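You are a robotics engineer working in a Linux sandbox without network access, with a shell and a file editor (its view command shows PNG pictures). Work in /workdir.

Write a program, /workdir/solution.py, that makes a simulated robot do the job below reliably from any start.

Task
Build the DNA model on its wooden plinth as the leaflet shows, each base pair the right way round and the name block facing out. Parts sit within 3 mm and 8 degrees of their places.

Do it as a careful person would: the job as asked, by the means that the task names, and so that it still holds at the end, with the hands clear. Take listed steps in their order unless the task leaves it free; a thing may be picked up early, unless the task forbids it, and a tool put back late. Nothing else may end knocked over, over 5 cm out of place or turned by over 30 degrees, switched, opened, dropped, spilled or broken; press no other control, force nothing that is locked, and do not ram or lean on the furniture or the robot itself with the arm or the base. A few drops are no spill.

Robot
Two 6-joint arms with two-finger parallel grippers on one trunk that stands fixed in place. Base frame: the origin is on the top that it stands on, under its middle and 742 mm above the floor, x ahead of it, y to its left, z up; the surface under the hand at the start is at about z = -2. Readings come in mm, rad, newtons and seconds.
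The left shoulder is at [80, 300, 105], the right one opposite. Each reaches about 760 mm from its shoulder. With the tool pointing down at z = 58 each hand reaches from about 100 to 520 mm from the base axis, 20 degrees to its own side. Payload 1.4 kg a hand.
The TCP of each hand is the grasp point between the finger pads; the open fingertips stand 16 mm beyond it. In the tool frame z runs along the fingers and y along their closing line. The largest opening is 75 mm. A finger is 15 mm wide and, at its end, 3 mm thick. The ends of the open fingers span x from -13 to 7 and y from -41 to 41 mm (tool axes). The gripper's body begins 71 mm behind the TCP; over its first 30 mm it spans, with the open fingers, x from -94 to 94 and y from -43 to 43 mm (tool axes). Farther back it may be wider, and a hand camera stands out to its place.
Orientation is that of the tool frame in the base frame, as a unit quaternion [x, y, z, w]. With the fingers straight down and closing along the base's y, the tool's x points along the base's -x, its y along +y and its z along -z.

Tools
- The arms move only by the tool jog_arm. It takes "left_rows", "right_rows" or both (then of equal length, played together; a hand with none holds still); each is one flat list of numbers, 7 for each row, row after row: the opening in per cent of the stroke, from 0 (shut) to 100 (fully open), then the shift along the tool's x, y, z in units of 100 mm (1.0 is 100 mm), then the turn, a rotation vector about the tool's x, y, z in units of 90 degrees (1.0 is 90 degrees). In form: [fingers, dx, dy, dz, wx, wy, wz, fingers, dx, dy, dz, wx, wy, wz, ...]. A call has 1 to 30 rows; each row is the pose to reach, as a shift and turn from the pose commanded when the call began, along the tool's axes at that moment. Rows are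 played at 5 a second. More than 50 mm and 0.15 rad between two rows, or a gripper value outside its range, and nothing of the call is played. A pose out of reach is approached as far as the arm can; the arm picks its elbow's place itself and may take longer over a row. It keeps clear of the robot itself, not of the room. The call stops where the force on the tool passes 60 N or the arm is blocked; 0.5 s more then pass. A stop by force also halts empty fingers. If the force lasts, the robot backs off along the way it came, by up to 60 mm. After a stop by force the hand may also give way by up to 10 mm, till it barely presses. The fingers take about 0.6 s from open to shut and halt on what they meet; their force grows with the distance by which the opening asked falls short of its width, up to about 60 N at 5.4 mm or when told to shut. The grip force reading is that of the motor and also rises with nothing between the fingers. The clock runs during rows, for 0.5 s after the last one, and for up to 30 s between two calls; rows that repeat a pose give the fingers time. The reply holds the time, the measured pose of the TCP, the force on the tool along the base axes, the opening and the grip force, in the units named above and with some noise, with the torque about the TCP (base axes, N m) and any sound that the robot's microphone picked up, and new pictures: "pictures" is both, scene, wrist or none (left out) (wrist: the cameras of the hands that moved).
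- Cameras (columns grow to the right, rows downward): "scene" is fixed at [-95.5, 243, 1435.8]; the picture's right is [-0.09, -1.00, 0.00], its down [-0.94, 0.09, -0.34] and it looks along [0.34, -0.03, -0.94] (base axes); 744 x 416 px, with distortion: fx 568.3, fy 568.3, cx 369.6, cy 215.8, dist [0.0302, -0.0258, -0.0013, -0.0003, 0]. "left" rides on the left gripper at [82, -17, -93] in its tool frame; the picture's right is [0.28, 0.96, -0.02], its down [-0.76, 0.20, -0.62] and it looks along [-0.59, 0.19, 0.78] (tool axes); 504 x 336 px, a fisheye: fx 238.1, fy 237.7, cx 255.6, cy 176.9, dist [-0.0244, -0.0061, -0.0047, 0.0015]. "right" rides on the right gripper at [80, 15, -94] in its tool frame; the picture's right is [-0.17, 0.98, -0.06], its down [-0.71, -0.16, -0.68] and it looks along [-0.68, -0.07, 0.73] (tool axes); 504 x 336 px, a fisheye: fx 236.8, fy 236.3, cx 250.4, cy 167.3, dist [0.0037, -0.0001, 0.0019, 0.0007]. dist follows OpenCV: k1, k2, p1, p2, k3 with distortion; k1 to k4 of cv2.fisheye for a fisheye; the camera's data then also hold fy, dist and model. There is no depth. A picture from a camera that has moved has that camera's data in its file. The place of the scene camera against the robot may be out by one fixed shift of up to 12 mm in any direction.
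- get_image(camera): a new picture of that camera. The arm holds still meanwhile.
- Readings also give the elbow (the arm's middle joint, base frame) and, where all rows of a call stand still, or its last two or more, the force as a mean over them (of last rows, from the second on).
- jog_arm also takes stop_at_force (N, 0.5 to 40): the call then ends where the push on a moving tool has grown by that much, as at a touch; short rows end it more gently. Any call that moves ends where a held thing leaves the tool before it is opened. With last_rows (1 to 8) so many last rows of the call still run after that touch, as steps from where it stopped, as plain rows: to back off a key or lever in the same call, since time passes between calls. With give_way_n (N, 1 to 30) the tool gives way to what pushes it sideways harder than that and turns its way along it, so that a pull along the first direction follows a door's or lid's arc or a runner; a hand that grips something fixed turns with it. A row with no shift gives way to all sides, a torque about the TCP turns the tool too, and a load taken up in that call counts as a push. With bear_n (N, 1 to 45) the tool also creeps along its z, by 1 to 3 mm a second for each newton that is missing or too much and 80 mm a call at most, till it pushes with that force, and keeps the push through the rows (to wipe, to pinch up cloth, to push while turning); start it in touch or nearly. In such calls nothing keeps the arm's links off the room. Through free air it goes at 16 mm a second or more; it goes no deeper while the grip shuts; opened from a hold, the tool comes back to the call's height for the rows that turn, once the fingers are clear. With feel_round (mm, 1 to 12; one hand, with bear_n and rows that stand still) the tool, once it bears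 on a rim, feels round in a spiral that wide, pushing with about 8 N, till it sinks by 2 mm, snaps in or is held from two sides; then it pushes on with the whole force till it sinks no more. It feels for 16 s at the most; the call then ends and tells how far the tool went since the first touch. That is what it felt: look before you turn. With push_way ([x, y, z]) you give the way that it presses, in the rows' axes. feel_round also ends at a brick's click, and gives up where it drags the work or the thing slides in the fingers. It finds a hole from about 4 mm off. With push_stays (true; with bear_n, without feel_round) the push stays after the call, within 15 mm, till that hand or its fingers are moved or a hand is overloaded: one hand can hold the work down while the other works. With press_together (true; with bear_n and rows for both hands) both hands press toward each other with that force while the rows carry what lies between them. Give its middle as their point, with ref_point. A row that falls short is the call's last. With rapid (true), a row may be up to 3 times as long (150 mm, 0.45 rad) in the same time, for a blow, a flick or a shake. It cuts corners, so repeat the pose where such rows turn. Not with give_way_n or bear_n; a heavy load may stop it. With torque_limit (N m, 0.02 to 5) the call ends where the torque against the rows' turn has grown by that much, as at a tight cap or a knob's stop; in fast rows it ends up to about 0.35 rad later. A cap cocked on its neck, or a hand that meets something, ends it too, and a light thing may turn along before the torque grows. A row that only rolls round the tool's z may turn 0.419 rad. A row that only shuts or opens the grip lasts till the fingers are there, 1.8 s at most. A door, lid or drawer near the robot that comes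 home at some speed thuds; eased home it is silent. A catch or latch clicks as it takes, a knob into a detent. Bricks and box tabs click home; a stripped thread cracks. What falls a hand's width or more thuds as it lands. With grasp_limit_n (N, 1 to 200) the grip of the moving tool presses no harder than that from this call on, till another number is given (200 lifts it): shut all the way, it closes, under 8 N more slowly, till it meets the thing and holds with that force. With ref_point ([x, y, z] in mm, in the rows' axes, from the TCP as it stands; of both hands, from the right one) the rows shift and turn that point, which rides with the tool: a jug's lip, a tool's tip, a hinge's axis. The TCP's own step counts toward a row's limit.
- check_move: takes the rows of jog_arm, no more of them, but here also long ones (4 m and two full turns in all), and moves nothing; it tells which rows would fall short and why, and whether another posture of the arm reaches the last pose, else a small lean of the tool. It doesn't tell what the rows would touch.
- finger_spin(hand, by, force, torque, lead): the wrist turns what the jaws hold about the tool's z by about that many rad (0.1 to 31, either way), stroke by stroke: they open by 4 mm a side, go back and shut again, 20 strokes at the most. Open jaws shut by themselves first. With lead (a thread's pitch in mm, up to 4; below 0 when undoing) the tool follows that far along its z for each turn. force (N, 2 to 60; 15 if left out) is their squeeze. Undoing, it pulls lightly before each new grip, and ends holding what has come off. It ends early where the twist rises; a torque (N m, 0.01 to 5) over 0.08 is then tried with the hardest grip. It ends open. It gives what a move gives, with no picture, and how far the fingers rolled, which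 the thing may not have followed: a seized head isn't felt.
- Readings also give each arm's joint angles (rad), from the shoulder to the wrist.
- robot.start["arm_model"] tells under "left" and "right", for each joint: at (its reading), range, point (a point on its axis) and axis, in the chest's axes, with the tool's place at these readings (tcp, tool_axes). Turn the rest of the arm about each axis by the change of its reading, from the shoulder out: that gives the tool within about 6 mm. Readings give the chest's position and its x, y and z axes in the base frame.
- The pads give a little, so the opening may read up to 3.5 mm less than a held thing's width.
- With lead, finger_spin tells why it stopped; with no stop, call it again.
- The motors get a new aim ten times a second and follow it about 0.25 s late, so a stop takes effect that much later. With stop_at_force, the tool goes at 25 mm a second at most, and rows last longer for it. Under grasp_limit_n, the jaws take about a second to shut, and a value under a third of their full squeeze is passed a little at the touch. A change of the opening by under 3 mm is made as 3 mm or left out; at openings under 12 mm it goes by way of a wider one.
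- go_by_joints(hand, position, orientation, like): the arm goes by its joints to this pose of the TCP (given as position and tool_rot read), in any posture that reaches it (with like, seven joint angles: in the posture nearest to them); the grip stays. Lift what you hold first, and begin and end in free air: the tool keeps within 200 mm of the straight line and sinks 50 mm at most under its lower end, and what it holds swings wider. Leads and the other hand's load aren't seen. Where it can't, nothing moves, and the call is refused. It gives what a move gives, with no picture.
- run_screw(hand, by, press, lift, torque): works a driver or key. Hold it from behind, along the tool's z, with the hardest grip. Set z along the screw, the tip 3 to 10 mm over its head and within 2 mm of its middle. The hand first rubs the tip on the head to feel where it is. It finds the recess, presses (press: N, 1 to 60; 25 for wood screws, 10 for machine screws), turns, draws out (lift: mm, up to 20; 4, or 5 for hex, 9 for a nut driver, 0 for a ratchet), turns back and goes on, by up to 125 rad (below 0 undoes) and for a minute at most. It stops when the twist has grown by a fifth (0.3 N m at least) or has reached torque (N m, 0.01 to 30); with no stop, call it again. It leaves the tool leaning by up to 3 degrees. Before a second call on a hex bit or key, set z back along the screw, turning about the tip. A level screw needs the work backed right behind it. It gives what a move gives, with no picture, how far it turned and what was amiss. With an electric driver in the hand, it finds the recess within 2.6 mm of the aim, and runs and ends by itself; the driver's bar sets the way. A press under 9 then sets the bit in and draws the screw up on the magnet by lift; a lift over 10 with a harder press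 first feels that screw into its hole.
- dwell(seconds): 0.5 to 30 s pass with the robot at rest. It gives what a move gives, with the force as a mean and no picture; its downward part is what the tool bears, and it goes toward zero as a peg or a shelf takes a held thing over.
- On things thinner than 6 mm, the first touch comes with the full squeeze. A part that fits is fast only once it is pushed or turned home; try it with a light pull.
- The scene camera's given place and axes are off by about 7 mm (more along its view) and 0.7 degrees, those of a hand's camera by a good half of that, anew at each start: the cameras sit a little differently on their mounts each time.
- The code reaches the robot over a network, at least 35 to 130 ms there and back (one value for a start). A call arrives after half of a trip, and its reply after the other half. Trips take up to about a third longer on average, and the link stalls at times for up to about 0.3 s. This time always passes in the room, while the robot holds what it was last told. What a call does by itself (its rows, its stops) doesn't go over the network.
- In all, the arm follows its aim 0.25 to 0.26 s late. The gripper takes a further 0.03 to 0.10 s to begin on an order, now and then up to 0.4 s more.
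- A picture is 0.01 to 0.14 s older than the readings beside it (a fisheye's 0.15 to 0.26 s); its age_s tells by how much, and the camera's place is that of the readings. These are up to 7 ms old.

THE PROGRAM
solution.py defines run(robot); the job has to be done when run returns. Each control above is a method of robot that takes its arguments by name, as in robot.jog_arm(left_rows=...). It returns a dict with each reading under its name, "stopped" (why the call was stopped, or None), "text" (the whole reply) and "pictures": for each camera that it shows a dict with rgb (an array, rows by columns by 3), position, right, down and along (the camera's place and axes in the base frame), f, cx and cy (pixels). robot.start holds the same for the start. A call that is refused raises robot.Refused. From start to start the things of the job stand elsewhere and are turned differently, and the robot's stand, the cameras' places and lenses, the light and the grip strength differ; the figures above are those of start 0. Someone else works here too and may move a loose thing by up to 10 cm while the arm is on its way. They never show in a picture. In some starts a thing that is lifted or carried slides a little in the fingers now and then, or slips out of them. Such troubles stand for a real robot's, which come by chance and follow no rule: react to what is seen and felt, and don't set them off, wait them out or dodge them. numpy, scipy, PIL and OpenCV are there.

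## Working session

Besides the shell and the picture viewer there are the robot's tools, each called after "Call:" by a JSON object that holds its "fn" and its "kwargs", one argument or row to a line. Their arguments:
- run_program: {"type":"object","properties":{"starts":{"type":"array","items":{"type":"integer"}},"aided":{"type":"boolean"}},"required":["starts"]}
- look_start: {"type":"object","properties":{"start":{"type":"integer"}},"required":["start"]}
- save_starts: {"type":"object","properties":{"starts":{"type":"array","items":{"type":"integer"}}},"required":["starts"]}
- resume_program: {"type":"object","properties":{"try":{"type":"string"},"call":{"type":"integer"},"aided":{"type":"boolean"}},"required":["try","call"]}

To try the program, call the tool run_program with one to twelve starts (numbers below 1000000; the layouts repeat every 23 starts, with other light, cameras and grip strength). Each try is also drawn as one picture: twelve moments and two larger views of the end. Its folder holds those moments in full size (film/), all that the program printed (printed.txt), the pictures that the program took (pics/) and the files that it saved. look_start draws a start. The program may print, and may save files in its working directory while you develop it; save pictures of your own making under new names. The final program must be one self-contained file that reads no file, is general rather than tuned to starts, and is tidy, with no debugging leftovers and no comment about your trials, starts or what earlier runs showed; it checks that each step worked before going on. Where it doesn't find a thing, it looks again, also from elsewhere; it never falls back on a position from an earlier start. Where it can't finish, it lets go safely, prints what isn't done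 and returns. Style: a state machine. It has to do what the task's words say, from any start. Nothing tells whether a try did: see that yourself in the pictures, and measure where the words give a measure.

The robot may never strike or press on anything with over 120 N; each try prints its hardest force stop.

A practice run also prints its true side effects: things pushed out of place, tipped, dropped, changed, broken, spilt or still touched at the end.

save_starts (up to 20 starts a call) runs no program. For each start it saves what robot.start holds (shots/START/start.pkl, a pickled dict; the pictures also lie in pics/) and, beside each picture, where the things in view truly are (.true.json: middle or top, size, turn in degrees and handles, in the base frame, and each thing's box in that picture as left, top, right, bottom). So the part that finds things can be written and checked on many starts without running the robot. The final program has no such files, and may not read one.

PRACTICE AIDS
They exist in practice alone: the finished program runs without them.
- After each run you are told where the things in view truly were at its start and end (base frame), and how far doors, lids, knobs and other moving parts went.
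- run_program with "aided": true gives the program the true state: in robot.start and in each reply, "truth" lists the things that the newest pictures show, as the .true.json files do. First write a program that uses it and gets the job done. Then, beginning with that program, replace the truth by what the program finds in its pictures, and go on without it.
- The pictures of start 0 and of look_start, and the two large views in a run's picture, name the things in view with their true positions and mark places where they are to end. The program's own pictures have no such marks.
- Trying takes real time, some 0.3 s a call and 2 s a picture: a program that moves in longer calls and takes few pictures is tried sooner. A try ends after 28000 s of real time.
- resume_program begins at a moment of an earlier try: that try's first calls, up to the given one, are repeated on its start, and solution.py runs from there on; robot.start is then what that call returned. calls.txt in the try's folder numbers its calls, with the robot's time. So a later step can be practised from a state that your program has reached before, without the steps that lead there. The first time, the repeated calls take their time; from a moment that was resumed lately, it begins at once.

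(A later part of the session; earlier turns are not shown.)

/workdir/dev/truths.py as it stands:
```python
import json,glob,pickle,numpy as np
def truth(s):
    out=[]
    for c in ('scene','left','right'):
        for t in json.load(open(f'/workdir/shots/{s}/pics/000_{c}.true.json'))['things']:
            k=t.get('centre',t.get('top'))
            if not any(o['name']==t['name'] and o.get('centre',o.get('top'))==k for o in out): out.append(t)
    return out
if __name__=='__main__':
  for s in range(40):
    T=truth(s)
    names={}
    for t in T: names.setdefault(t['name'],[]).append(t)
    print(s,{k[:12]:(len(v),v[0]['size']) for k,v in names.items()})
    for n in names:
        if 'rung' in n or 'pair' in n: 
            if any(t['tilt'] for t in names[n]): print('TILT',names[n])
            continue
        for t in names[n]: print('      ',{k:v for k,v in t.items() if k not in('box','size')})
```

View /workdir/view/a.png

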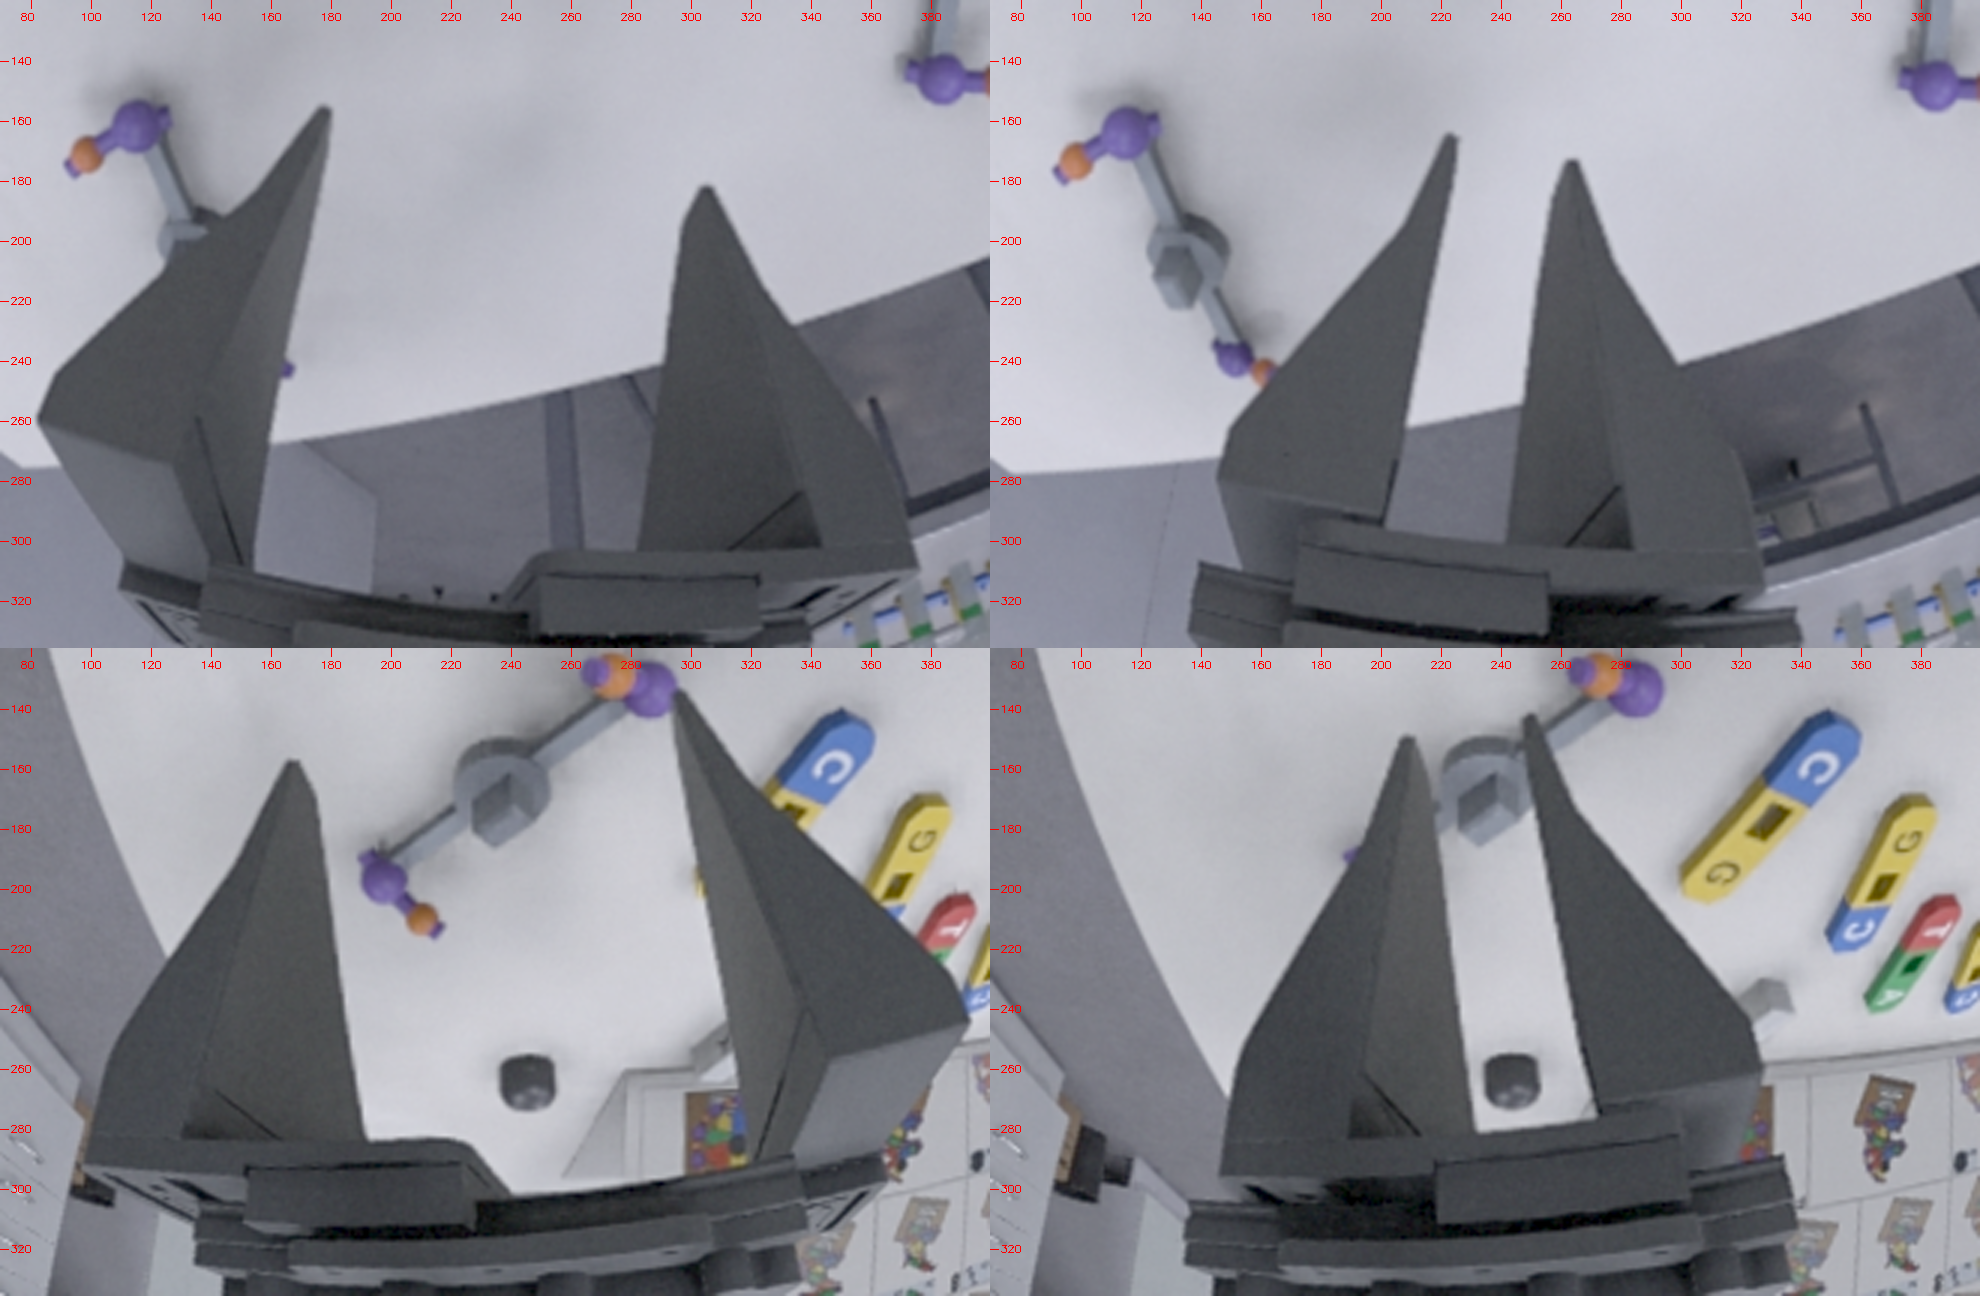

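```bash
cd /workdir; mkdir -p src; cat > src/a_geometry.py <<'E'
import itertools

import cv2
import numpy as np
from scipy.spatial import ConvexHull

# ---------------------------------------------------------------------------
# Geometry (mm and rad; a pose is a 4 x 4 matrix)
# ---------------------------------------------------------------------------

DEG = np.pi / 180
UP = np.array([0.0, 0.0, 1.0])


def unit(v):
    return v / np.maximum(np.linalg.norm(v, axis=-1, keepdims=True), 1e-12)


def wrap(angle, period=2 * np.pi):
    return (angle + period / 2) % period - period / 2


def rotation(vector):
    return cv2.Rodrigues(np.asarray(vector, float))[0]


def rotation_vector(R):
    sine = 0.5 * np.array([R[2, 1] - R[1, 2], R[0, 2] - R[2, 0], R[1, 0] - R[0, 1]])
    size, cosine = np.sqrt(sine @ sine), (R[0, 0] + R[1, 1] + R[2, 2] - 1) / 2
    if cosine < -0.99:
        return cv2.Rodrigues(np.ascontiguousarray(R[:3, :3]))[0].ravel()
    return sine * (np.arctan2(size, cosine) / size if size > 1e-12 else 1.0)


def pose(R=None, p=(0.0, 0.0, 0.0)):
    T = np.eye(4)
    if R is not None:
        T[:3, :3] = R[:3, :3]
    T[:3, 3] = p
    return T


def shift(x=0.0, y=0.0, z=0.0):
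    return pose(p=(x, y, z))


def turn(x=0.0, y=0.0, z=0.0):
    return pose(rotation((x, y, z)))


def inverse(T):
    return pose(T[:3, :3].T, -T[:3, :3].T @ T[:3, 3])


def apply(T, points):
    return np.asarray(points) @ T[:3, :3].T + T[:3, 3]


def from_twist(twist):
    return pose(rotation(twist[3:6]), twist[:3])


def to_twist(T):
    return np.concatenate([T[:3, 3], rotation_vector(T)])


def yaw_of(T):
    return np.arctan2(T[1, 0], T[0, 0])


def tilt_of(T):
    return np.arccos(np.clip(T[2, 2], -1.0, 1.0))


E
cat > src/b_solids.py <<'E'
# ---------------------------------------------------------------------------
# Solid models
# ---------------------------------------------------------------------------

(UNKNOWN, TABLE, FINGER, GREY, PURPLE, ORANGE, GREEN, RED, YELLOW, BLUE, WOOD, STEEL, WHITE,
 BLACK) = range(14)

# How each material looks from above, as a share of the table's white.
PAINT = np.array([
    (0.5, 0.5, 0.5), (0.92, 0.92, 0.92), (0.22, 0.23, 0.22), (0.48, 0.52, 0.57),
    (0.42, 0.27, 0.72), (0.95, 0.42, 0.22), (0.25, 0.60, 0.27), (0.88, 0.25, 0.27),
    (1.12, 0.92, 0.22), (0.18, 0.36, 0.82), (0.62, 0.45, 0.30), (0.62, 0.65, 0.72),
    (0.85, 0.87, 0.87), (0.18, 0.18, 0.19)])


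def rectangle(x0, x1, y0, y1, z):
    return [(x0, y0, z), (x1, y0, z), (x1, y1, z), (x0, y1, z)]


def box(x0, x1, y0, y1, z0, z1):
    return np.array(rectangle(x0, x1, y0, y1, z0) + rectangle(x0, x1, y0, y1, z1), float)


def lathe(*rings, sides=20):
    """The corners of a solid of revolution, given as (radius, height) rings."""
    a = np.arange(sides) * 2 * np.pi / sides
    return np.vstack([np.c_[r * np.cos(a), r * np.sin(a), np.full(sides, z)] for r, z in rings])


def rod(start, end, radius):
    axis = np.subtract(end, start)
    side = unit(np.cross(axis, UP))
    frame = pose(np.c_[side, np.cross(unit(axis), side), unit(axis)], start)
    return apply(frame, lathe((radius, 0.0), (radius, np.linalg.norm(axis)), sides=10))


def peg(half_x, half_y, z0, z1, chamfer):
    x, y = half_x - chamfer, half_y - chamfer
    return np.vstack([box(-half_x, half_x, -half_y, half_y, z0, z1 - chamfer),
                      rectangle(-x, x, -y, y, z1)])


class Shape:
    """Convex solids (corners, material) and balls (centre, radius, material) in one frame."""

    def __init__(self, solids, balls=(), spacing=1.5):
        self.material = np.array([s[1] for s in solids] + [b[2] for b in balls])
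        self.solid_count = len(solids)
        hulls = [ConvexHull(s[0]) for s in solids]
        middles = [(h.min_bound + h.max_bound) / 2 for h in hulls]
        self.centres = np.array(middles + [b[0] for b in balls], float)
        self.radii = np.array([np.linalg.norm(h.points - m, axis=1).max()
                               for h, m in zip(hulls, middles)] + [b[1] for b in balls])
        faces = [np.unique(h.equations.round(6) + 0.0, axis=0) for h in hulls]
        most = max(len(f) for f in faces)
        self.planes = np.array([np.resize(f, (most, 4)) for f in faces])
        self.corners = np.vstack([h.points for h in hulls])
        self.reach = max([np.linalg.norm(self.corners, axis=1).max()]
                         + [np.linalg.norm(b[0]) + b[1] for b in balls])
        self._sample_edges(hulls, spacing)

    def _sample_edges(self, hulls, spacing):
        rows, first = [], 0
        for number, hull in enumerate(hulls):
            for face, corner in itertools.product(range(len(hull.simplices)), range(3)):
                other = hull.neighbors[face, corner]
                a, b = hull.equations[face, :3], hull.equations[other, :3]
                if other < face or a @ b > 0.9999:
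                    continue
                i, j = np.delete(hull.simplices[face], corner)
                count = max(1, int(np.linalg.norm(hull.points[i] - hull.points[j]) / spacing))
                rows += [(first + i, first + j, number, (k + 0.5) / count, *a, *b)
                         for k in range(count)]
            first += len(hull.points)
        rows = np.array(rows)
        self.edge_ends, self.edge_solid = rows[:, :2].astype(int), rows[:, 2].astype(int)
        self.edge_share, self.face_a, self.face_b = rows[:, 3:4], rows[:, 4:7], rows[:, 7:10]
        start, end = self.corners[self.edge_ends.T]
        self.edge_points = start + (end - start) * self.edge_share
        self.edge_ways = unit(end - start)
        self.edge_sharp = (self.face_a * self.face_b).sum(1) < 0.5

    def contour(self, eye):
        """Points, directions and solids of the edges that may show from the eye."""
        sight = self.edge_points - eye
        a, b = (sight * self.face_a).sum(1) < 0, (sight * self.face_b).sum(1) < 0
        shown = np.flatnonzero((a ^ b) | (a & b & self.edge_sharp))
        points, ways = [self.edge_points[shown]], [self.edge_ways[shown]]
        solids = [self.edge_solid[shown]]
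        angles = np.arange(24)[:, None] * np.pi / 12
        for k in range(self.solid_count, len(self.radii)):
            axis, radius = self.centres[k] - eye, self.radii[k]
            ratio = radius / np.linalg.norm(axis)
            u = unit(np.cross(axis, (0.3, 0.5, 0.1)))
            v = np.cross(unit(axis), u)
            ring = np.sqrt(max(1 - ratio ** 2, 0.0)) * (np.cos(angles) * u + np.sin(angles) * v)
            points.append(self.centres[k] + radius * (ring - ratio * unit(axis)))
            ways.append(np.cos(angles) * v - np.sin(angles) * u)
            solids.append(np.full(len(angles), k))
        return np.vstack(points), np.vstack(ways), np.concatenate(solids)

    def cast(self, eye, rays):
        """For the rays that hit: their numbers, the depth, the solid and its normal there."""
        offset = self.centres - eye
        along = rays @ offset.T
        room = self.radii ** 2 - (offset ** 2).sum(1) + along ** 2
        ray, solid = np.nonzero((room > 0) & (along > -self.radii))
        depth = along[ray, solid] - np.sqrt(room[ray, solid])
        normal = (rays[ray] * depth[:, None] - offset[solid]) / self.radii[solid, None]
        flat = np.flatnonzero(solid < self.solid_count)
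        if len(flat):
            faces = self.planes[solid[flat], :, :3]
            slope = np.einsum("mpj,mj->mp", faces, rays[ray[flat]]) + 1e-12
            meet = -(self.planes[..., :3] @ eye + self.planes[..., 3])[solid[flat]] / slope
            entries = np.where(slope < 0, meet, -np.inf)
            face, rows = entries.argmax(1), np.arange(len(flat))
            entry, leave = entries[rows, face], np.where(slope > 0, meet, np.inf).min(1)
            depth[flat] = np.where(entry < leave, entry, -1.0)
            normal[flat] = faces[rows, face]
        order = np.flatnonzero(depth > 0)
        order = order[np.argsort(depth[order])]
        nearest = order[np.unique(ray[order], return_index=True)[1]]
        return ray[nearest], depth[nearest], solid[nearest], normal[nearest]

    def distance(self, points):
        """How far each point lies outside the shape, at the least."""
        far = np.linalg.norm(points[:, None] - self.centres, axis=2) - self.radii
        planes = (points @ self.planes[..., :3].reshape(-1, 3).T + self.planes[..., 3].ravel())
        planes = planes.reshape(len(points), *self.planes.shape[:2]).max(2)
        far[:, :self.solid_count] = np.maximum(far[:, :self.solid_count], planes)
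        return far.min(1)


E
cat > src/d_view.py <<'E'
# ---------------------------------------------------------------------------
# Pictures, and fitting the models' edges to them
# ---------------------------------------------------------------------------


class Picture:
    """One hand-camera picture with its fisheye lens, balanced on the table's white."""

    def __init__(self, data):
        self.focal = np.array([data["f"], data.get("fy", data["f"])])
        self.centre = np.array([data["cx"], data["cy"]])
        self.distortion = np.asarray(data["dist"], float)
        self.raw = np.asarray(data["rgb"], np.float32)
        self.size = np.array(self.raw.shape[1::-1])
        u, _, vt = np.linalg.svd(np.c_[data["right"], data["down"], data["along"]])
        self.read_pose = pose(u @ vt, data["position"])
        self.rgb = self.raw / 170.0

    def _bent(self, angle):
        return angle * np.polyval(np.r_[self.distortion[::-1], 1.0], angle ** 2)

    def pixels(self, points):
        r = np.maximum(np.hypot(points[..., 0], points[..., 1]), 1e-9)
        stretch = self._bent(np.arctan2(r, points[..., 2]).clip(0, 1.5)) / r
        return points[..., :2] * stretch[..., None] * self.focal + self.centre

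    def rays(self, pixels):
        flat = (np.asarray(pixels, float) - self.centre) / self.focal
        grid = np.linspace(0, 1.5, 400)
        angle = np.interp(np.linalg.norm(flat, axis=-1), self._bent(grid), grid)[..., None]
        return np.concatenate([unit(flat) * np.sin(angle), np.cos(angle)], axis=-1)

    def inside(self, pixels, margin=4):
        """Whether pixels lie within the frame and within the lens's round field."""
        framed = ((pixels >= margin) & (pixels <= self.size - 1 - margin)).all(-1)
        return framed & (np.linalg.norm(pixels - self.centre, axis=-1) < 0.49 * self.size[0] - margin)

    def sample(self, pixels):
        grid = pixels.astype(np.float32)
        return cv2.remap(self.rgb, grid[..., 0], grid[..., 1], cv2.INTER_CUBIC,
                         borderMode=cv2.BORDER_REPLICATE)

    def balance(self, camera):
        """Takes the bright, colourless stretch of the near table as white."""
        pixels = np.mgrid[0:self.size[0]:6, 0:self.size[1]:6].reshape(2, -1).T
        steep = (self.rays(pixels) @ camera[2, :3] < -0.45) & self.inside(pixels)
        colours = self.raw[pixels[steep, 1], pixels[steep, 0]]
        colours = colours[colours.min(1) > 0.62 * colours.max(1)]
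        if len(colours) > 20:
            low, high = np.percentile(colours.sum(1), (72, 96))
            bright = colours[(colours.sum(1) >= low) & (colours.sum(1) <= high)]
            self.rgb = self.raw / np.maximum(np.median(bright, axis=0), 20.0)


def trace(scene, rays):
    """What rays from the camera meet in a scene of (shape, pose in the camera, size) entries."""
    depth, entry = np.full(len(rays), np.inf), np.full(len(rays), -1)
    solid, material = np.full(len(rays), -1), np.full(len(rays), TABLE)
    normal = np.zeros((len(rays), 3))
    for number, (shape, T, size) in enumerate(scene):
        near = np.flatnonzero(T[:3, 3] @ T[:3, 3] - (rays @ T[:3, 3]) ** 2 < (shape.reach * size) ** 2)
        if not len(near):
            continue
        ray, far, which, facing = shape.cast(inverse(T)[:3, 3] / size, rays[near] @ T[:3, :3])
        nearer = far * size < depth[near[ray]]
        ray = near[ray[nearer]]
        depth[ray], entry[ray], solid[ray] = far[nearer] * size, number, which[nearer]
        material[ray], normal[ray] = shape.material[which[nearer]], facing[nearer] @ T[:3, :3].T
    return depth, entry, solid, material, normal


class Outline:
    """The edge points of one scene entry that should show, and the colour step across each."""

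    def __init__(self, picture, scene, number, up, least_step=0.2):
        shape, T, size = scene[number]
        points, ways, solids = shape.contour(inverse(T)[:3, 3] / size)
        seen = apply(T, points * size)
        pixels = picture.pixels(seen)
        framed = np.flatnonzero(picture.inside(pixels))
        cells = np.floor(pixels[framed] / 2.0) @ (1, 1000) + solids[framed] * 1e6
        keep = framed[np.unique(cells, return_index=True)[1]]
        points, seen, pixels, solids = points[keep], seen[keep], pixels[keep], solids[keep]
        across = unit(picture.pixels(seen + 0.1 * ways[keep] @ T[:3, :3].T) - pixels)[:, ::-1] * (1, -1)
        probes = pixels + np.array([0.0, -0.4, 0.4, -2.0, 2.0])[:, None, None] * across
        depth, entry, solid, material, normal = (
            a.reshape(5, len(points), *a.shape[1:])
            for a in trace(scene, picture.rays(probes.reshape(-1, 2))))
        far = np.linalg.norm(seen, axis=1)
        shade = np.where(entry < 0, 1.0, 0.62 + 0.38 * np.clip(normal @ up, -0.3, 1.0))
        colour = PAINT[material] * shade[..., None]
        step, wide_step = colour[2] - colour[1], colour[4] - colour[3]
        strength = np.linalg.norm(step, axis=1)
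        good = ((depth[0] > far - 1.5) & (depth[1:3].min(0) > far - 8.0)
                & ((entry[1:3] == number) & (solid[1:3] == solids)).any(0)
                & (material != UNKNOWN).all(0) & (material[1:3] == material[3:5]).all(0)
                & (strength > least_step) & (np.linalg.norm(wide_step, axis=1) > least_step))
        self.points, self.across, self.step = points[good] * size, across[good], wide_step[good]
        self.solids, self.materials = solids[good], material[1:3, good]
        self.trust = np.where(self.materials[0] == self.materials[1], 0.25, 1.0)

    def search(self, picture, T, span):
        """Where each edge point shows within span pixels, and whether it was found at all."""
        pixels = picture.pixels(apply(T, self.points))
        offsets = np.arange(-span - 1.5, span + 1.51, 0.5)
        line = pixels[:, None] + offsets[:, None] * self.across[:, None]
        along = self.across[:, None, ::-1] * (0.8, -0.8)
        colours = (picture.sample(line - along) + picture.sample(line) + picture.sample(line + along)) / 3
        grey = self.step.mean(1, keepdims=True)
        probe = self.step - 0.6 * grey
        profile = np.einsum("nkc,nc->nk", colours, probe / (probe * self.step).sum(1, keepdims=True))
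        slope = (profile[:, 4:] - profile[:, :-4] + profile[:, 3:-1] - profile[:, 1:-3]) / 3
        peak, before, after = slope[:, 1:-1], slope[:, :-2], slope[:, 2:]
        offsets = offsets[3:-3]
        score = np.minimum(peak, 0.4) * (1 - 0.5 * (offsets / (span + 0.5)) ** 2)
        score = np.where((peak >= before) & (peak > after), score, 0.0)
        rows, best = np.arange(len(pixels)), score.argmax(1)
        peak, before, after = peak[rows, best], before[rows, best], after[rows, best]
        fine = 0.25 * (after - before) / np.maximum(2 * peak - before - after, 1e-6)
        found = (score[rows, best] > 0) & (peak > 0.09)
        return pixels + (offsets[best] + fine.clip(-0.5, 0.5))[:, None] * self.across, found

    def misfit(self, picture, T, targets):
        """Each point's distance from its edge in pixels, and its slope by a twist of the body."""
        seen = apply(T, self.points)
        nudged = picture.pixels(seen + 0.01 * np.vstack([np.zeros(3), T[:3, :3].T])[:, None])
        off = ((nudged - targets) * self.across).sum(2)
        slope = (off[1:] - off[0]).T / 0.01
        return off[0], np.hstack([slope, np.cross(self.points, slope)])


class Fit:
    """A body's pose in the camera, fitted to the picture from a guess with a known spread."""

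    EDGE_NOISE = 0.35

    def __init__(self, picture, scene, number, up, spread, spans=((6, 4, 3), (2, 2))):
        scene = list(scene)
        shape, guess, self.size = scene[number]
        self.pose, self.quality, self.count = guess, 0.0, 0
        self.information, self.pull = np.zeros((6, 6)), np.zeros(6)
        stiffness = np.diag(1 / np.square(spread))
        for group in spans:
            scene[number] = (shape, self.pose, self.size)
            self.outline = outline = Outline(picture, scene, number, up)
            if len(outline.points) < 12:
                self.quality, self.count = 0.0, 0
                return
            for span in group:
                targets, found = outline.search(picture, self.pose, span)
                for width in (0.5 * span, 0.3 * span, 0.2 * span):
                    off, slope = outline.misfit(picture, self.pose, targets)
                    weight = found * outline.trust / (1 + (off / width) ** 2) ** 2 / width ** 2
                    drift = to_twist(inverse(guess) @ self.pose)
                    twist = np.linalg.solve((slope.T * weight) @ slope + stiffness,
                                            -(slope.T * weight) @ off - stiffness @ drift)
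                    self.pose = self.pose @ from_twist(twist)
        off, slope = outline.misfit(picture, self.pose, targets)
        weight = found * outline.trust / (1 + (off / 0.6) ** 2) ** 2
        # Neighbouring points share their errors, so many of them count for only a few.
        weight /= self.EDGE_NOISE ** 2 * max(1.0, weight.sum() / 25)
        self.information, self.pull = (slope.T * weight) @ slope, -(slope.T * weight) @ off
        self.matched = found & (np.abs(off) < 0.9)
        self.count = len(off)
        self.quality = (self.matched * outline.trust).sum() / outline.trust.sum()


E
cat > dev/cad.py <<'E'
import sys,json,os
for f in ('a_geometry','b_solids','d_view'): exec(open(f'/workdir/src/{f}.py').read())
P0=dict(
 rung=dict(hr=14,hh=9,px=8,py=4.5,pz=26,ch=1.3,aw=3.5,a0=3,a1=9,R=56,bz=7.5,br=7.5,ox=51,oy=16,oz=16.5,orr=5.2,rr=3,e1=1.42,e0=-.5),
 pair=dict(L=44,W=11,H=8.8,cx=8,cy=6,hx=8.6,hy=5.2,sp=12),
 plinth=dict(a=70,h=22,dr=30,dh=26,hr=16,hh=45,pz=53,px=8,py=4.5,fy=-49,fx=36,fw=9,ft=3.5,fh=28,ang=126),
 block=dict(a=35,b=8,h=20),
 cap=dict(r=13,h0=14,r1=12,h1=19,r2=8,h=23),
 finger=dict(a0=1.5,b0=1.5,t0=3,z1=-6,a1=6,b1=6,t1=7,z2=-45,a2=18,b2=14,t2=26,zk=4,ak=5,tk=5))
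def parts(kind,p):
    g=type('g',(),p)
    if kind=='rung':
        S=[(lathe((g.hr,0),(g.hr,g.hh)),GREY),(peg(g.px,g.py,g.hh,g.pz,g.ch),GREY)];B=[]
        for T in (turn(),turn(z=np.pi)):
            b=np.array([g.R,0,g.bz]);o=np.array([g.ox,g.oy,g.oz])
            S+=[(apply(T,box(12,g.R,-g.aw,g.aw,g.a0,g.a1)),GREY),(apply(T,rod(b+(o-b)*g.e0,b+(o-b)*g.e1,g.rr)),PURPLE)]
            B+=[(apply(T,b),g.br,PURPLE),(apply(T,o),g.orr,ORANGE)]
        return S,B
    if kind in('AT','GC'):
        c1,c2=(GREEN,RED) if kind=='AT' else (YELLOW,BLUE)
        end=lambda x0,s:np.array([(s*x,y*t,z) for x,y in((x0,g.W),(g.L-g.cx,g.W),(g.L,g.W-g.cy)) for t in(1,-1) for z in(0,g.H)])
        return [(end(g.hx,1),c1),(box(-g.hx,g.hx,g.hy,g.W,0,g.H),c1),(box(-g.hx,g.hx,-g.W,-g.hy,0,g.H),c1),(box(-g.sp,-g.hx,-g.W,g.W,0,g.H),c1),(end(g.sp,-1),c2)],[]
    if kind=='plinth':
        X,Y=g.fx+g.ft,g.fw+g.ft
        S=[(box(-g.a,g.a,-g.a,g.a,0,g.h),WOOD),(lathe((g.dr,g.h),(g.dr,g.dh),sides=32),STEEL),(lathe((g.hr,g.dh),(g.hr,g.hh)),STEEL),(apply(turn(z=g.ang*DEG),peg(g.px,g.py,g.hh,g.pz,1.3)),STEEL)]
        S+=[(box(*b,g.h,g.fh)+(0,g.fy,0),STEEL) for b in((-X,X,g.fw,Y),(-X,X,-Y,-g.fw),(g.fx,X,-g.fw,g.fw),(-X,-g.fx,-g.fw,g.fw))]
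        return S,[]
    if kind=='block': return [(box(-g.a,g.a,-g.b,g.b,0,g.h),WHITE)],[]
    if kind=='cap': return [(lathe((g.r,0),(g.r,g.h0),(g.r1,g.h1),(g.r2,g.h)),BLACK)],[]
    if kind=='finger':
        ring=lambda z,a,b,t:[(-a,0,z),(a,0,z),(b,t,z),(-b,t,z)]
        r0,rk,r1,r2=ring(16,g.a0,g.b0,g.t0),ring(g.zk,g.ak,g.ak,g.tk),ring(g.z1,g.a1,g.b1,g.t1),ring(g.z2,g.a2,g.b2,g.t2)
        return [(np.array(r0+rk,float),FINGER),(np.array(rk+r1,float),FINGER),(np.array(r1+r2,float),FINGER),(box(-24,24,-1,32,-75,g.z2+.5),UNKNOWN),(box(-45,40,-60,32,-90,-62),UNKNOWN)],[]
PK=lambda k:'pair' if k in('AT','GC') else k
KINDS=['rung','AT','GC','plinth','block','cap','finger']
def shapes(P): return {k:Shape(*parts(k,P[PK(k)])) for k in KINDS}
E
cat > dev/t.py <<'E'
from cad import *
import pickle,time
from scipy.spatial.transform import Rotation as Rot
from truths import truth
log=pickle.load(open('/workdir/runs/005_start0/log.pkl','rb'))
V=[(o,c,p) for n,k,o in log[1:] for c,p in o['pictures'].items()]
SH=shapes(P0)
KN={'model plinth':'plinth','name block':'block','backbone rung':'rung','green and red base pair':'AT','yellow and blue base pair':'GC'}
B=[(KN[t['name']],shift(*t['centre'][:2],-2)@turn(z=t['yaw']*DEG)) for t in truth(0)]
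ims=[]
for i in (3,36,47,76):
    o,c,p=V[i]; pic=Picture(p); C=pic.read_pose; pic.balance(C)
    Tt=pose(Rot.from_quat(o[c+'_tool_rot']).as_matrix(),o[c+'_position']); g=o[c+'_finger_gap']/2
    scene=[(SH[k],inverse(C)@T,138/140) for k,T in B]+[(SH['finger'],inverse(C)@Tt@turn(z=a)@shift(y=g),1.) for a in(0,np.pi)]
    im=cv2.resize((pic.rgb[:,:,::-1]*200).clip(0,255).astype(np.uint8),None,fx=2,fy=2,interpolation=cv2.INTER_CUBIC)
    t=time.time()
    for n in range(len(scene)):
        ol=Outline(pic,scene,n,C[2,:3])
        for u in pic.pixels(apply(scene[n][1],ol.points)): cv2.circle(im,tuple((u*2+1).astype(int)),0,(0,0,255))
    print(time.time()-t)
    ims.append(im)
cv2.imwrite('/workdir/view/a.png',np.vstack([np.hstack(ims[:2]),np.hstack(ims[2:])]))
E
cd dev; python3 t.py
```

```text
0.03446006774902344
0.0698556900024414
0.05110907554626465
0.0504610538482666
```

View /workdir/view/a.png

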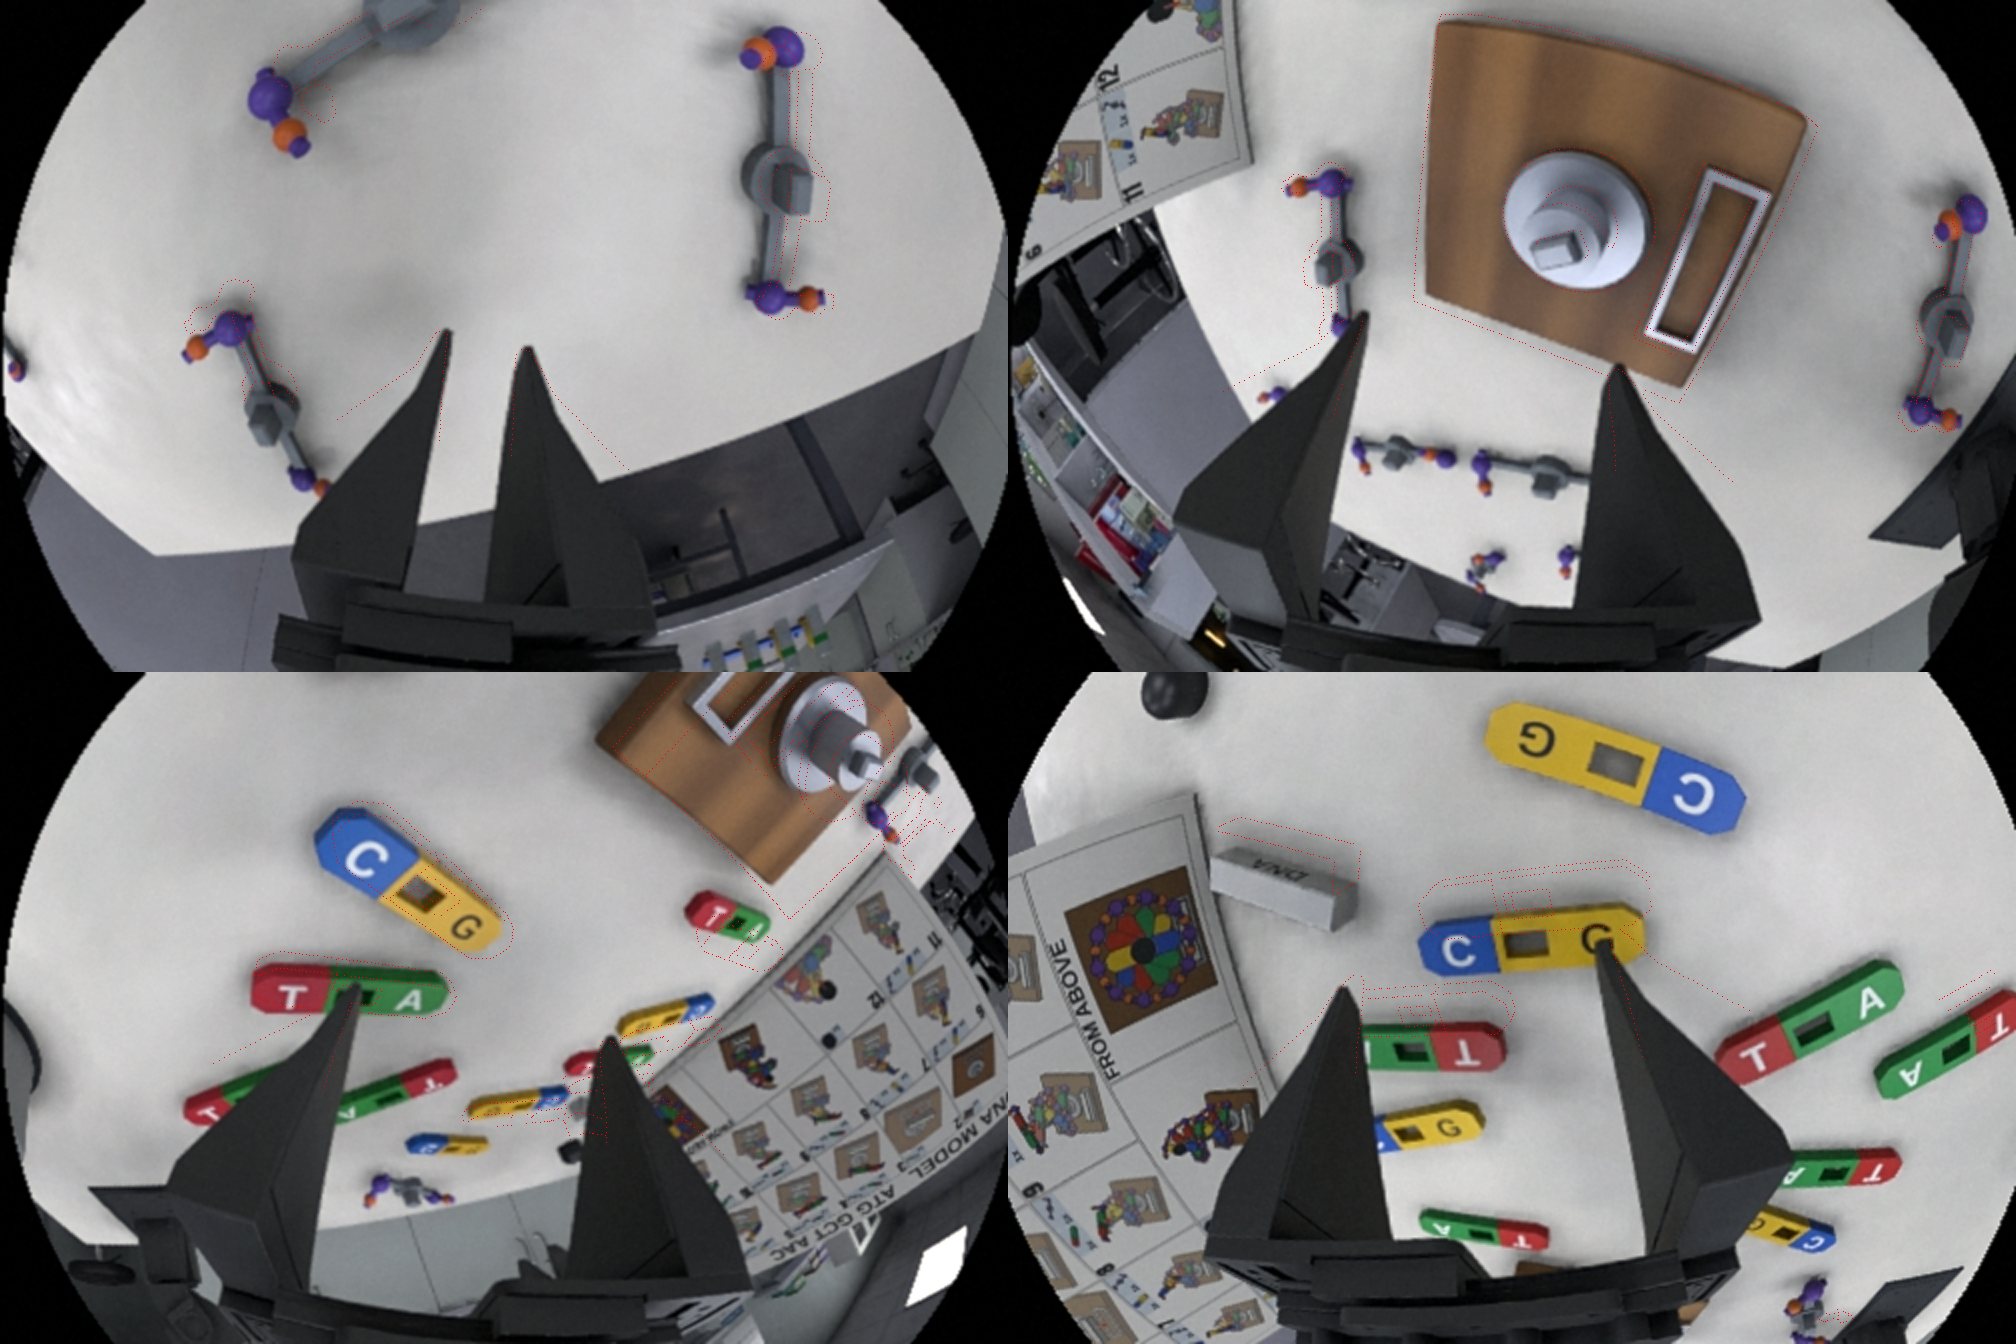

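```bash
cd /workdir/dev; cat > t.py <<'E'
from cad import *
import pickle,time
from scipy.spatial.transform import Rotation as Rot
np.set_printoptions(precision=2,suppress=True,linewidth=200)
log=pickle.load(open('/workdir/runs/005_start0/log.pkl','rb'))
V=[(o,c,p) for n,k,o in log[1:] for c,p in o['pictures'].items()]
def cam(i):
    o,c,p=V[i]; pic=Picture(p)
    Tt=pose(Rot.from_quat(o[c+'_tool_rot']).as_matrix(),o[c+'_position'])
    return pic,inverse(Tt)@pic.read_pose
for i,sg,pts in((0,-1,[((178,155.3),(223.7,164.7)),((151,188.3),(208.3,196)),((89,244),(150.7,262.7)),((82.7,260),(146,279.3)),((136,259.3),(205.3,273.3))]),
  (0,1,[((305.3,181.5),(264,173)),((323,215),(279,208)),((368,277),(322,274)),((337,283.5),(279.5,282)),((375.5,309),(328,316))]),
  (57,1,[((296.7,134.7),(250.3,142.3)),((321.7,165.7),(266.7,174)),((386.7,227.3),(322.7,242.3)),((393.3,244),(327.3,260))])):
    pic,C=cam(i); print(C[:3,3])
    for a,b in pts:
        r=pic.rays(np.array([a,b])-.33)@C[:3,:3].T
        o=[C[:3,3]-(0,sg*37.5,0),C[:3,3]-(0,sg*10.5,0)]
        t=np.linalg.lstsq(np.c_[r[0],-r[1]],o[1]-o[0],rcond=None)[0]
        print(o[0]+t[0]*r[0],o[1]+t[1]*r[1])
pic,C=cam(0)
for a in [(303,182),(297.3,194),(292,235),(283,300),(307,183),(313,205),(325,246),(337,283.5),(343,300)]:
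    r=pic.rays(np.array(a))@C[:3,:3].T; print(a,C[:3,3]+r*(37.5-C[1,3])/r[1])
for a in [(140,308),(200,319),(238,319),(250,304),(372,301)]:
    r=pic.rays(np.array(a))@C[:3,:3].T; print(a,C[:3,3]+r*(-66-C[2,3])/r[2])
for s in range(0,40,3):
    d=pickle.load(open(f'/workdir/shots/{s}/start.pkl','rb'))
    for c in('left','right'):
        V[0]=(d,c,d['pictures'][c]); pic,C=cam(0); print(s,c,C[:3,3],C[:3,2],C[:3,0],pic.focal,end=' | ')
    print()
E
python3 t.py
```

```text
[ 81.29 -17.37 -92.53]
[ 1.55 -0.16 18.09] [ 1.64 -0.17 18.16]
[  4.83  -5.43 -15.84] [  6.28  -5.58 -14.45]
[  1.1  -22.98 -50.59] [  1.01 -22.98 -50.76]
[  0.09 -23.31 -57.9 ] [  0.18 -23.31 -57.69]
[  0.27  -2.07 -50.53] [  0.44  -2.07 -50.2 ]
[ 81.29 -17.37 -92.53]
[ 1.31  3.18 19.4 ] [ 1.09  3.18 19.24]
[-1.8  11.23 -4.62] [-1.99 11.24 -4.81]
[  1.93  25.49 -47.36] [  2.61  25.55 -46.27]
[  2.16   5.64 -50.77] [  2.05   5.64 -50.97]
[ -0.39  26.71 -64.29] [ -0.67  26.74 -65.18]
[ 80.83  15.04 -93.41]
[-0.78 -3.17 14.84] [-0.82 -3.17 14.81]
[  0.21   3.37 -14.02] [  0.45   3.37 -13.77]
[  0.31  20.48 -53.84] [  0.27  20.48 -53.91]
[ -0.32  20.63 -61.34] [ -0.26  20.63 -61.19]
(303, 182) [ 3.51 37.5  15.06]
(297.3, 194) [-5.86 37.5  14.31]
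(292, 235) [-21.73  37.5   -5.79]
(283, 300) [-45.12  37.5  -39.07]
(307, 183) [ 7.12 37.5   9.93]
(313, 205) [ 6.86 37.5  -7.71]
(325, 246) [  7.73  37.5  -34.67]
(337, 283.5) [  9.7  37.5 -54.9]
(343, 300) [ 11.08  37.5  -63.01]
(140, 308) [-11.92 -35.9  -66.  ]
(200, 319) [ -9.88 -12.16 -66.  ]
(238, 319) [ -3.77   1.21 -66.  ]
(250, 304) [ 13.53   1.11 -66.  ]
(372, 301) [ 14.73  48.52 -66.  ]
0 left [ 81.41 -16.83 -92.32] [-0.59  0.19  0.78] [ 0.28  0.96 -0.02] [238.1 237.7] | 0 right [ 80.76  15.08 -93.57] [-0.68 -0.07  0.73] [-0.17  0.98 -0.06] [236.8 236.3] | 
3 left [ 76.68 -19.93 -92.91] [-0.6   0.17  0.78] [0.3  0.96 0.02] [253.7 253.2] | 3 right [ 78.51  12.87 -94.67] [-0.68 -0.19  0.71] [-0.16  0.98  0.11] [238.1 237.6] | 
6 left [ 76.43 -20.08 -94.56] [-0.68  0.19  0.71] [ 0.17  0.98 -0.1 ] [255.8 255.3] | 6 right [ 81.66  22.64 -94.89] [-0.62 -0.06  0.78] [-0.21  0.97 -0.08] [240.8 240.4] | 
9 left [ 81.48 -14.82 -91.84] [-0.61  0.18  0.77] [0.29 0.96 0.01] [246.4 246. ] | 9 right [ 78.22  21.46 -92.42] [-0.66 -0.1   0.75] [-0.2   0.98 -0.05] [252.  251.6] | 
12 left [ 76.47 -21.73 -94.45] [-0.63  0.1   0.77] [0.25 0.96 0.08] [258.4 257.9] | 12 right [ 78.61  17.47 -91.62] [-0.63 -0.2   0.75] [-0.28  0.96  0.02] [249.5 249. ] | 
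15 left [ 77.94 -18.46 -92.25] [-0.58  0.13  0.81] [0.25 0.97 0.01] [253.1 252.7] | 15 right [ 87.9   21.48 -97.6 ] [-0.66 -0.17  0.74] [-0.18  0.98  0.07] [252.7 252.2] | 
18 left [ 85.57 -16.49 -97.15] [-0.62  0.18  0.76] [ 0.23  0.97 -0.04] [232.4 231.9] | 18 right [ 82.95  21.24 -95.87] [-0.67 -0.18  0.72] [-0.21  0.98  0.06] [235.7 235.3] | 
21 left [ 76.55 -16.99 -96.72] [-0.69  0.2   0.7 ] [0.28 0.96 0.  ] [249.  248.6] | 21 right [ 87.88  11.02 -97.36] [-0.64 -0.19  0.74] [-0.2   0.98  0.07] [252.9 252.4] | 
24 left [ 76.13 -18.03 -96.24] [-0.63  0.19  0.75] [0.3  0.96 0.01] [236.1 235.7] | 24 right [ 82.43  14.63 -95.51] [-0.67 -0.07  0.74] [-0.17  0.98 -0.06] [247.  246.6] | 
27 left [ 75.29 -12.73 -93.51] [-0.69  0.18  0.71] [ 0.19  0.98 -0.07] [233.9 233.5] | 27 right [ 76.53  15.42 -93.55] [-0.58 -0.09  0.81] [-0.13  0.99  0.02] [257.3 256.9] | 
30 left [ 82.76 -12.96 -92.29] [-0.6   0.18  0.78] [0.31 0.95 0.02] [261.8 261.3] | 30 right [ 82.37  10.54 -95.19] [-0.63 -0.17  0.76] [-0.2   0.98  0.05] [236.8 236.4] | 
33 left [ 76.43 -18.76 -94.64] [-0.67  0.21  0.71] [ 0.25  0.97 -0.05] [253.  252.5] | 33 right [ 80.63  16.3  -95.33] [-0.65 -0.1   0.75] [-0.22  0.97 -0.06] [250.7 250.2] | 
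36 left [ 80.45 -20.07 -94.92] [-0.6   0.06  0.8 ] [0.21 0.97 0.09] [257.4 256.9] | 36 right [ 77.11  14.47 -92.22] [-0.64 -0.14  0.75] [-0.25  0.97 -0.03] [241.5 241.1] | 
39 left [ 84.25 -17.39 -95.96] [-0.61  0.08  0.79] [0.25 0.96 0.09] [245.9 245.5] | 39 right [ 80.52  19.02 -95.9 ] [-0.7  -0.12  0.7 ] [-0.2   0.98 -0.03] [256.6 256.2] | 
```

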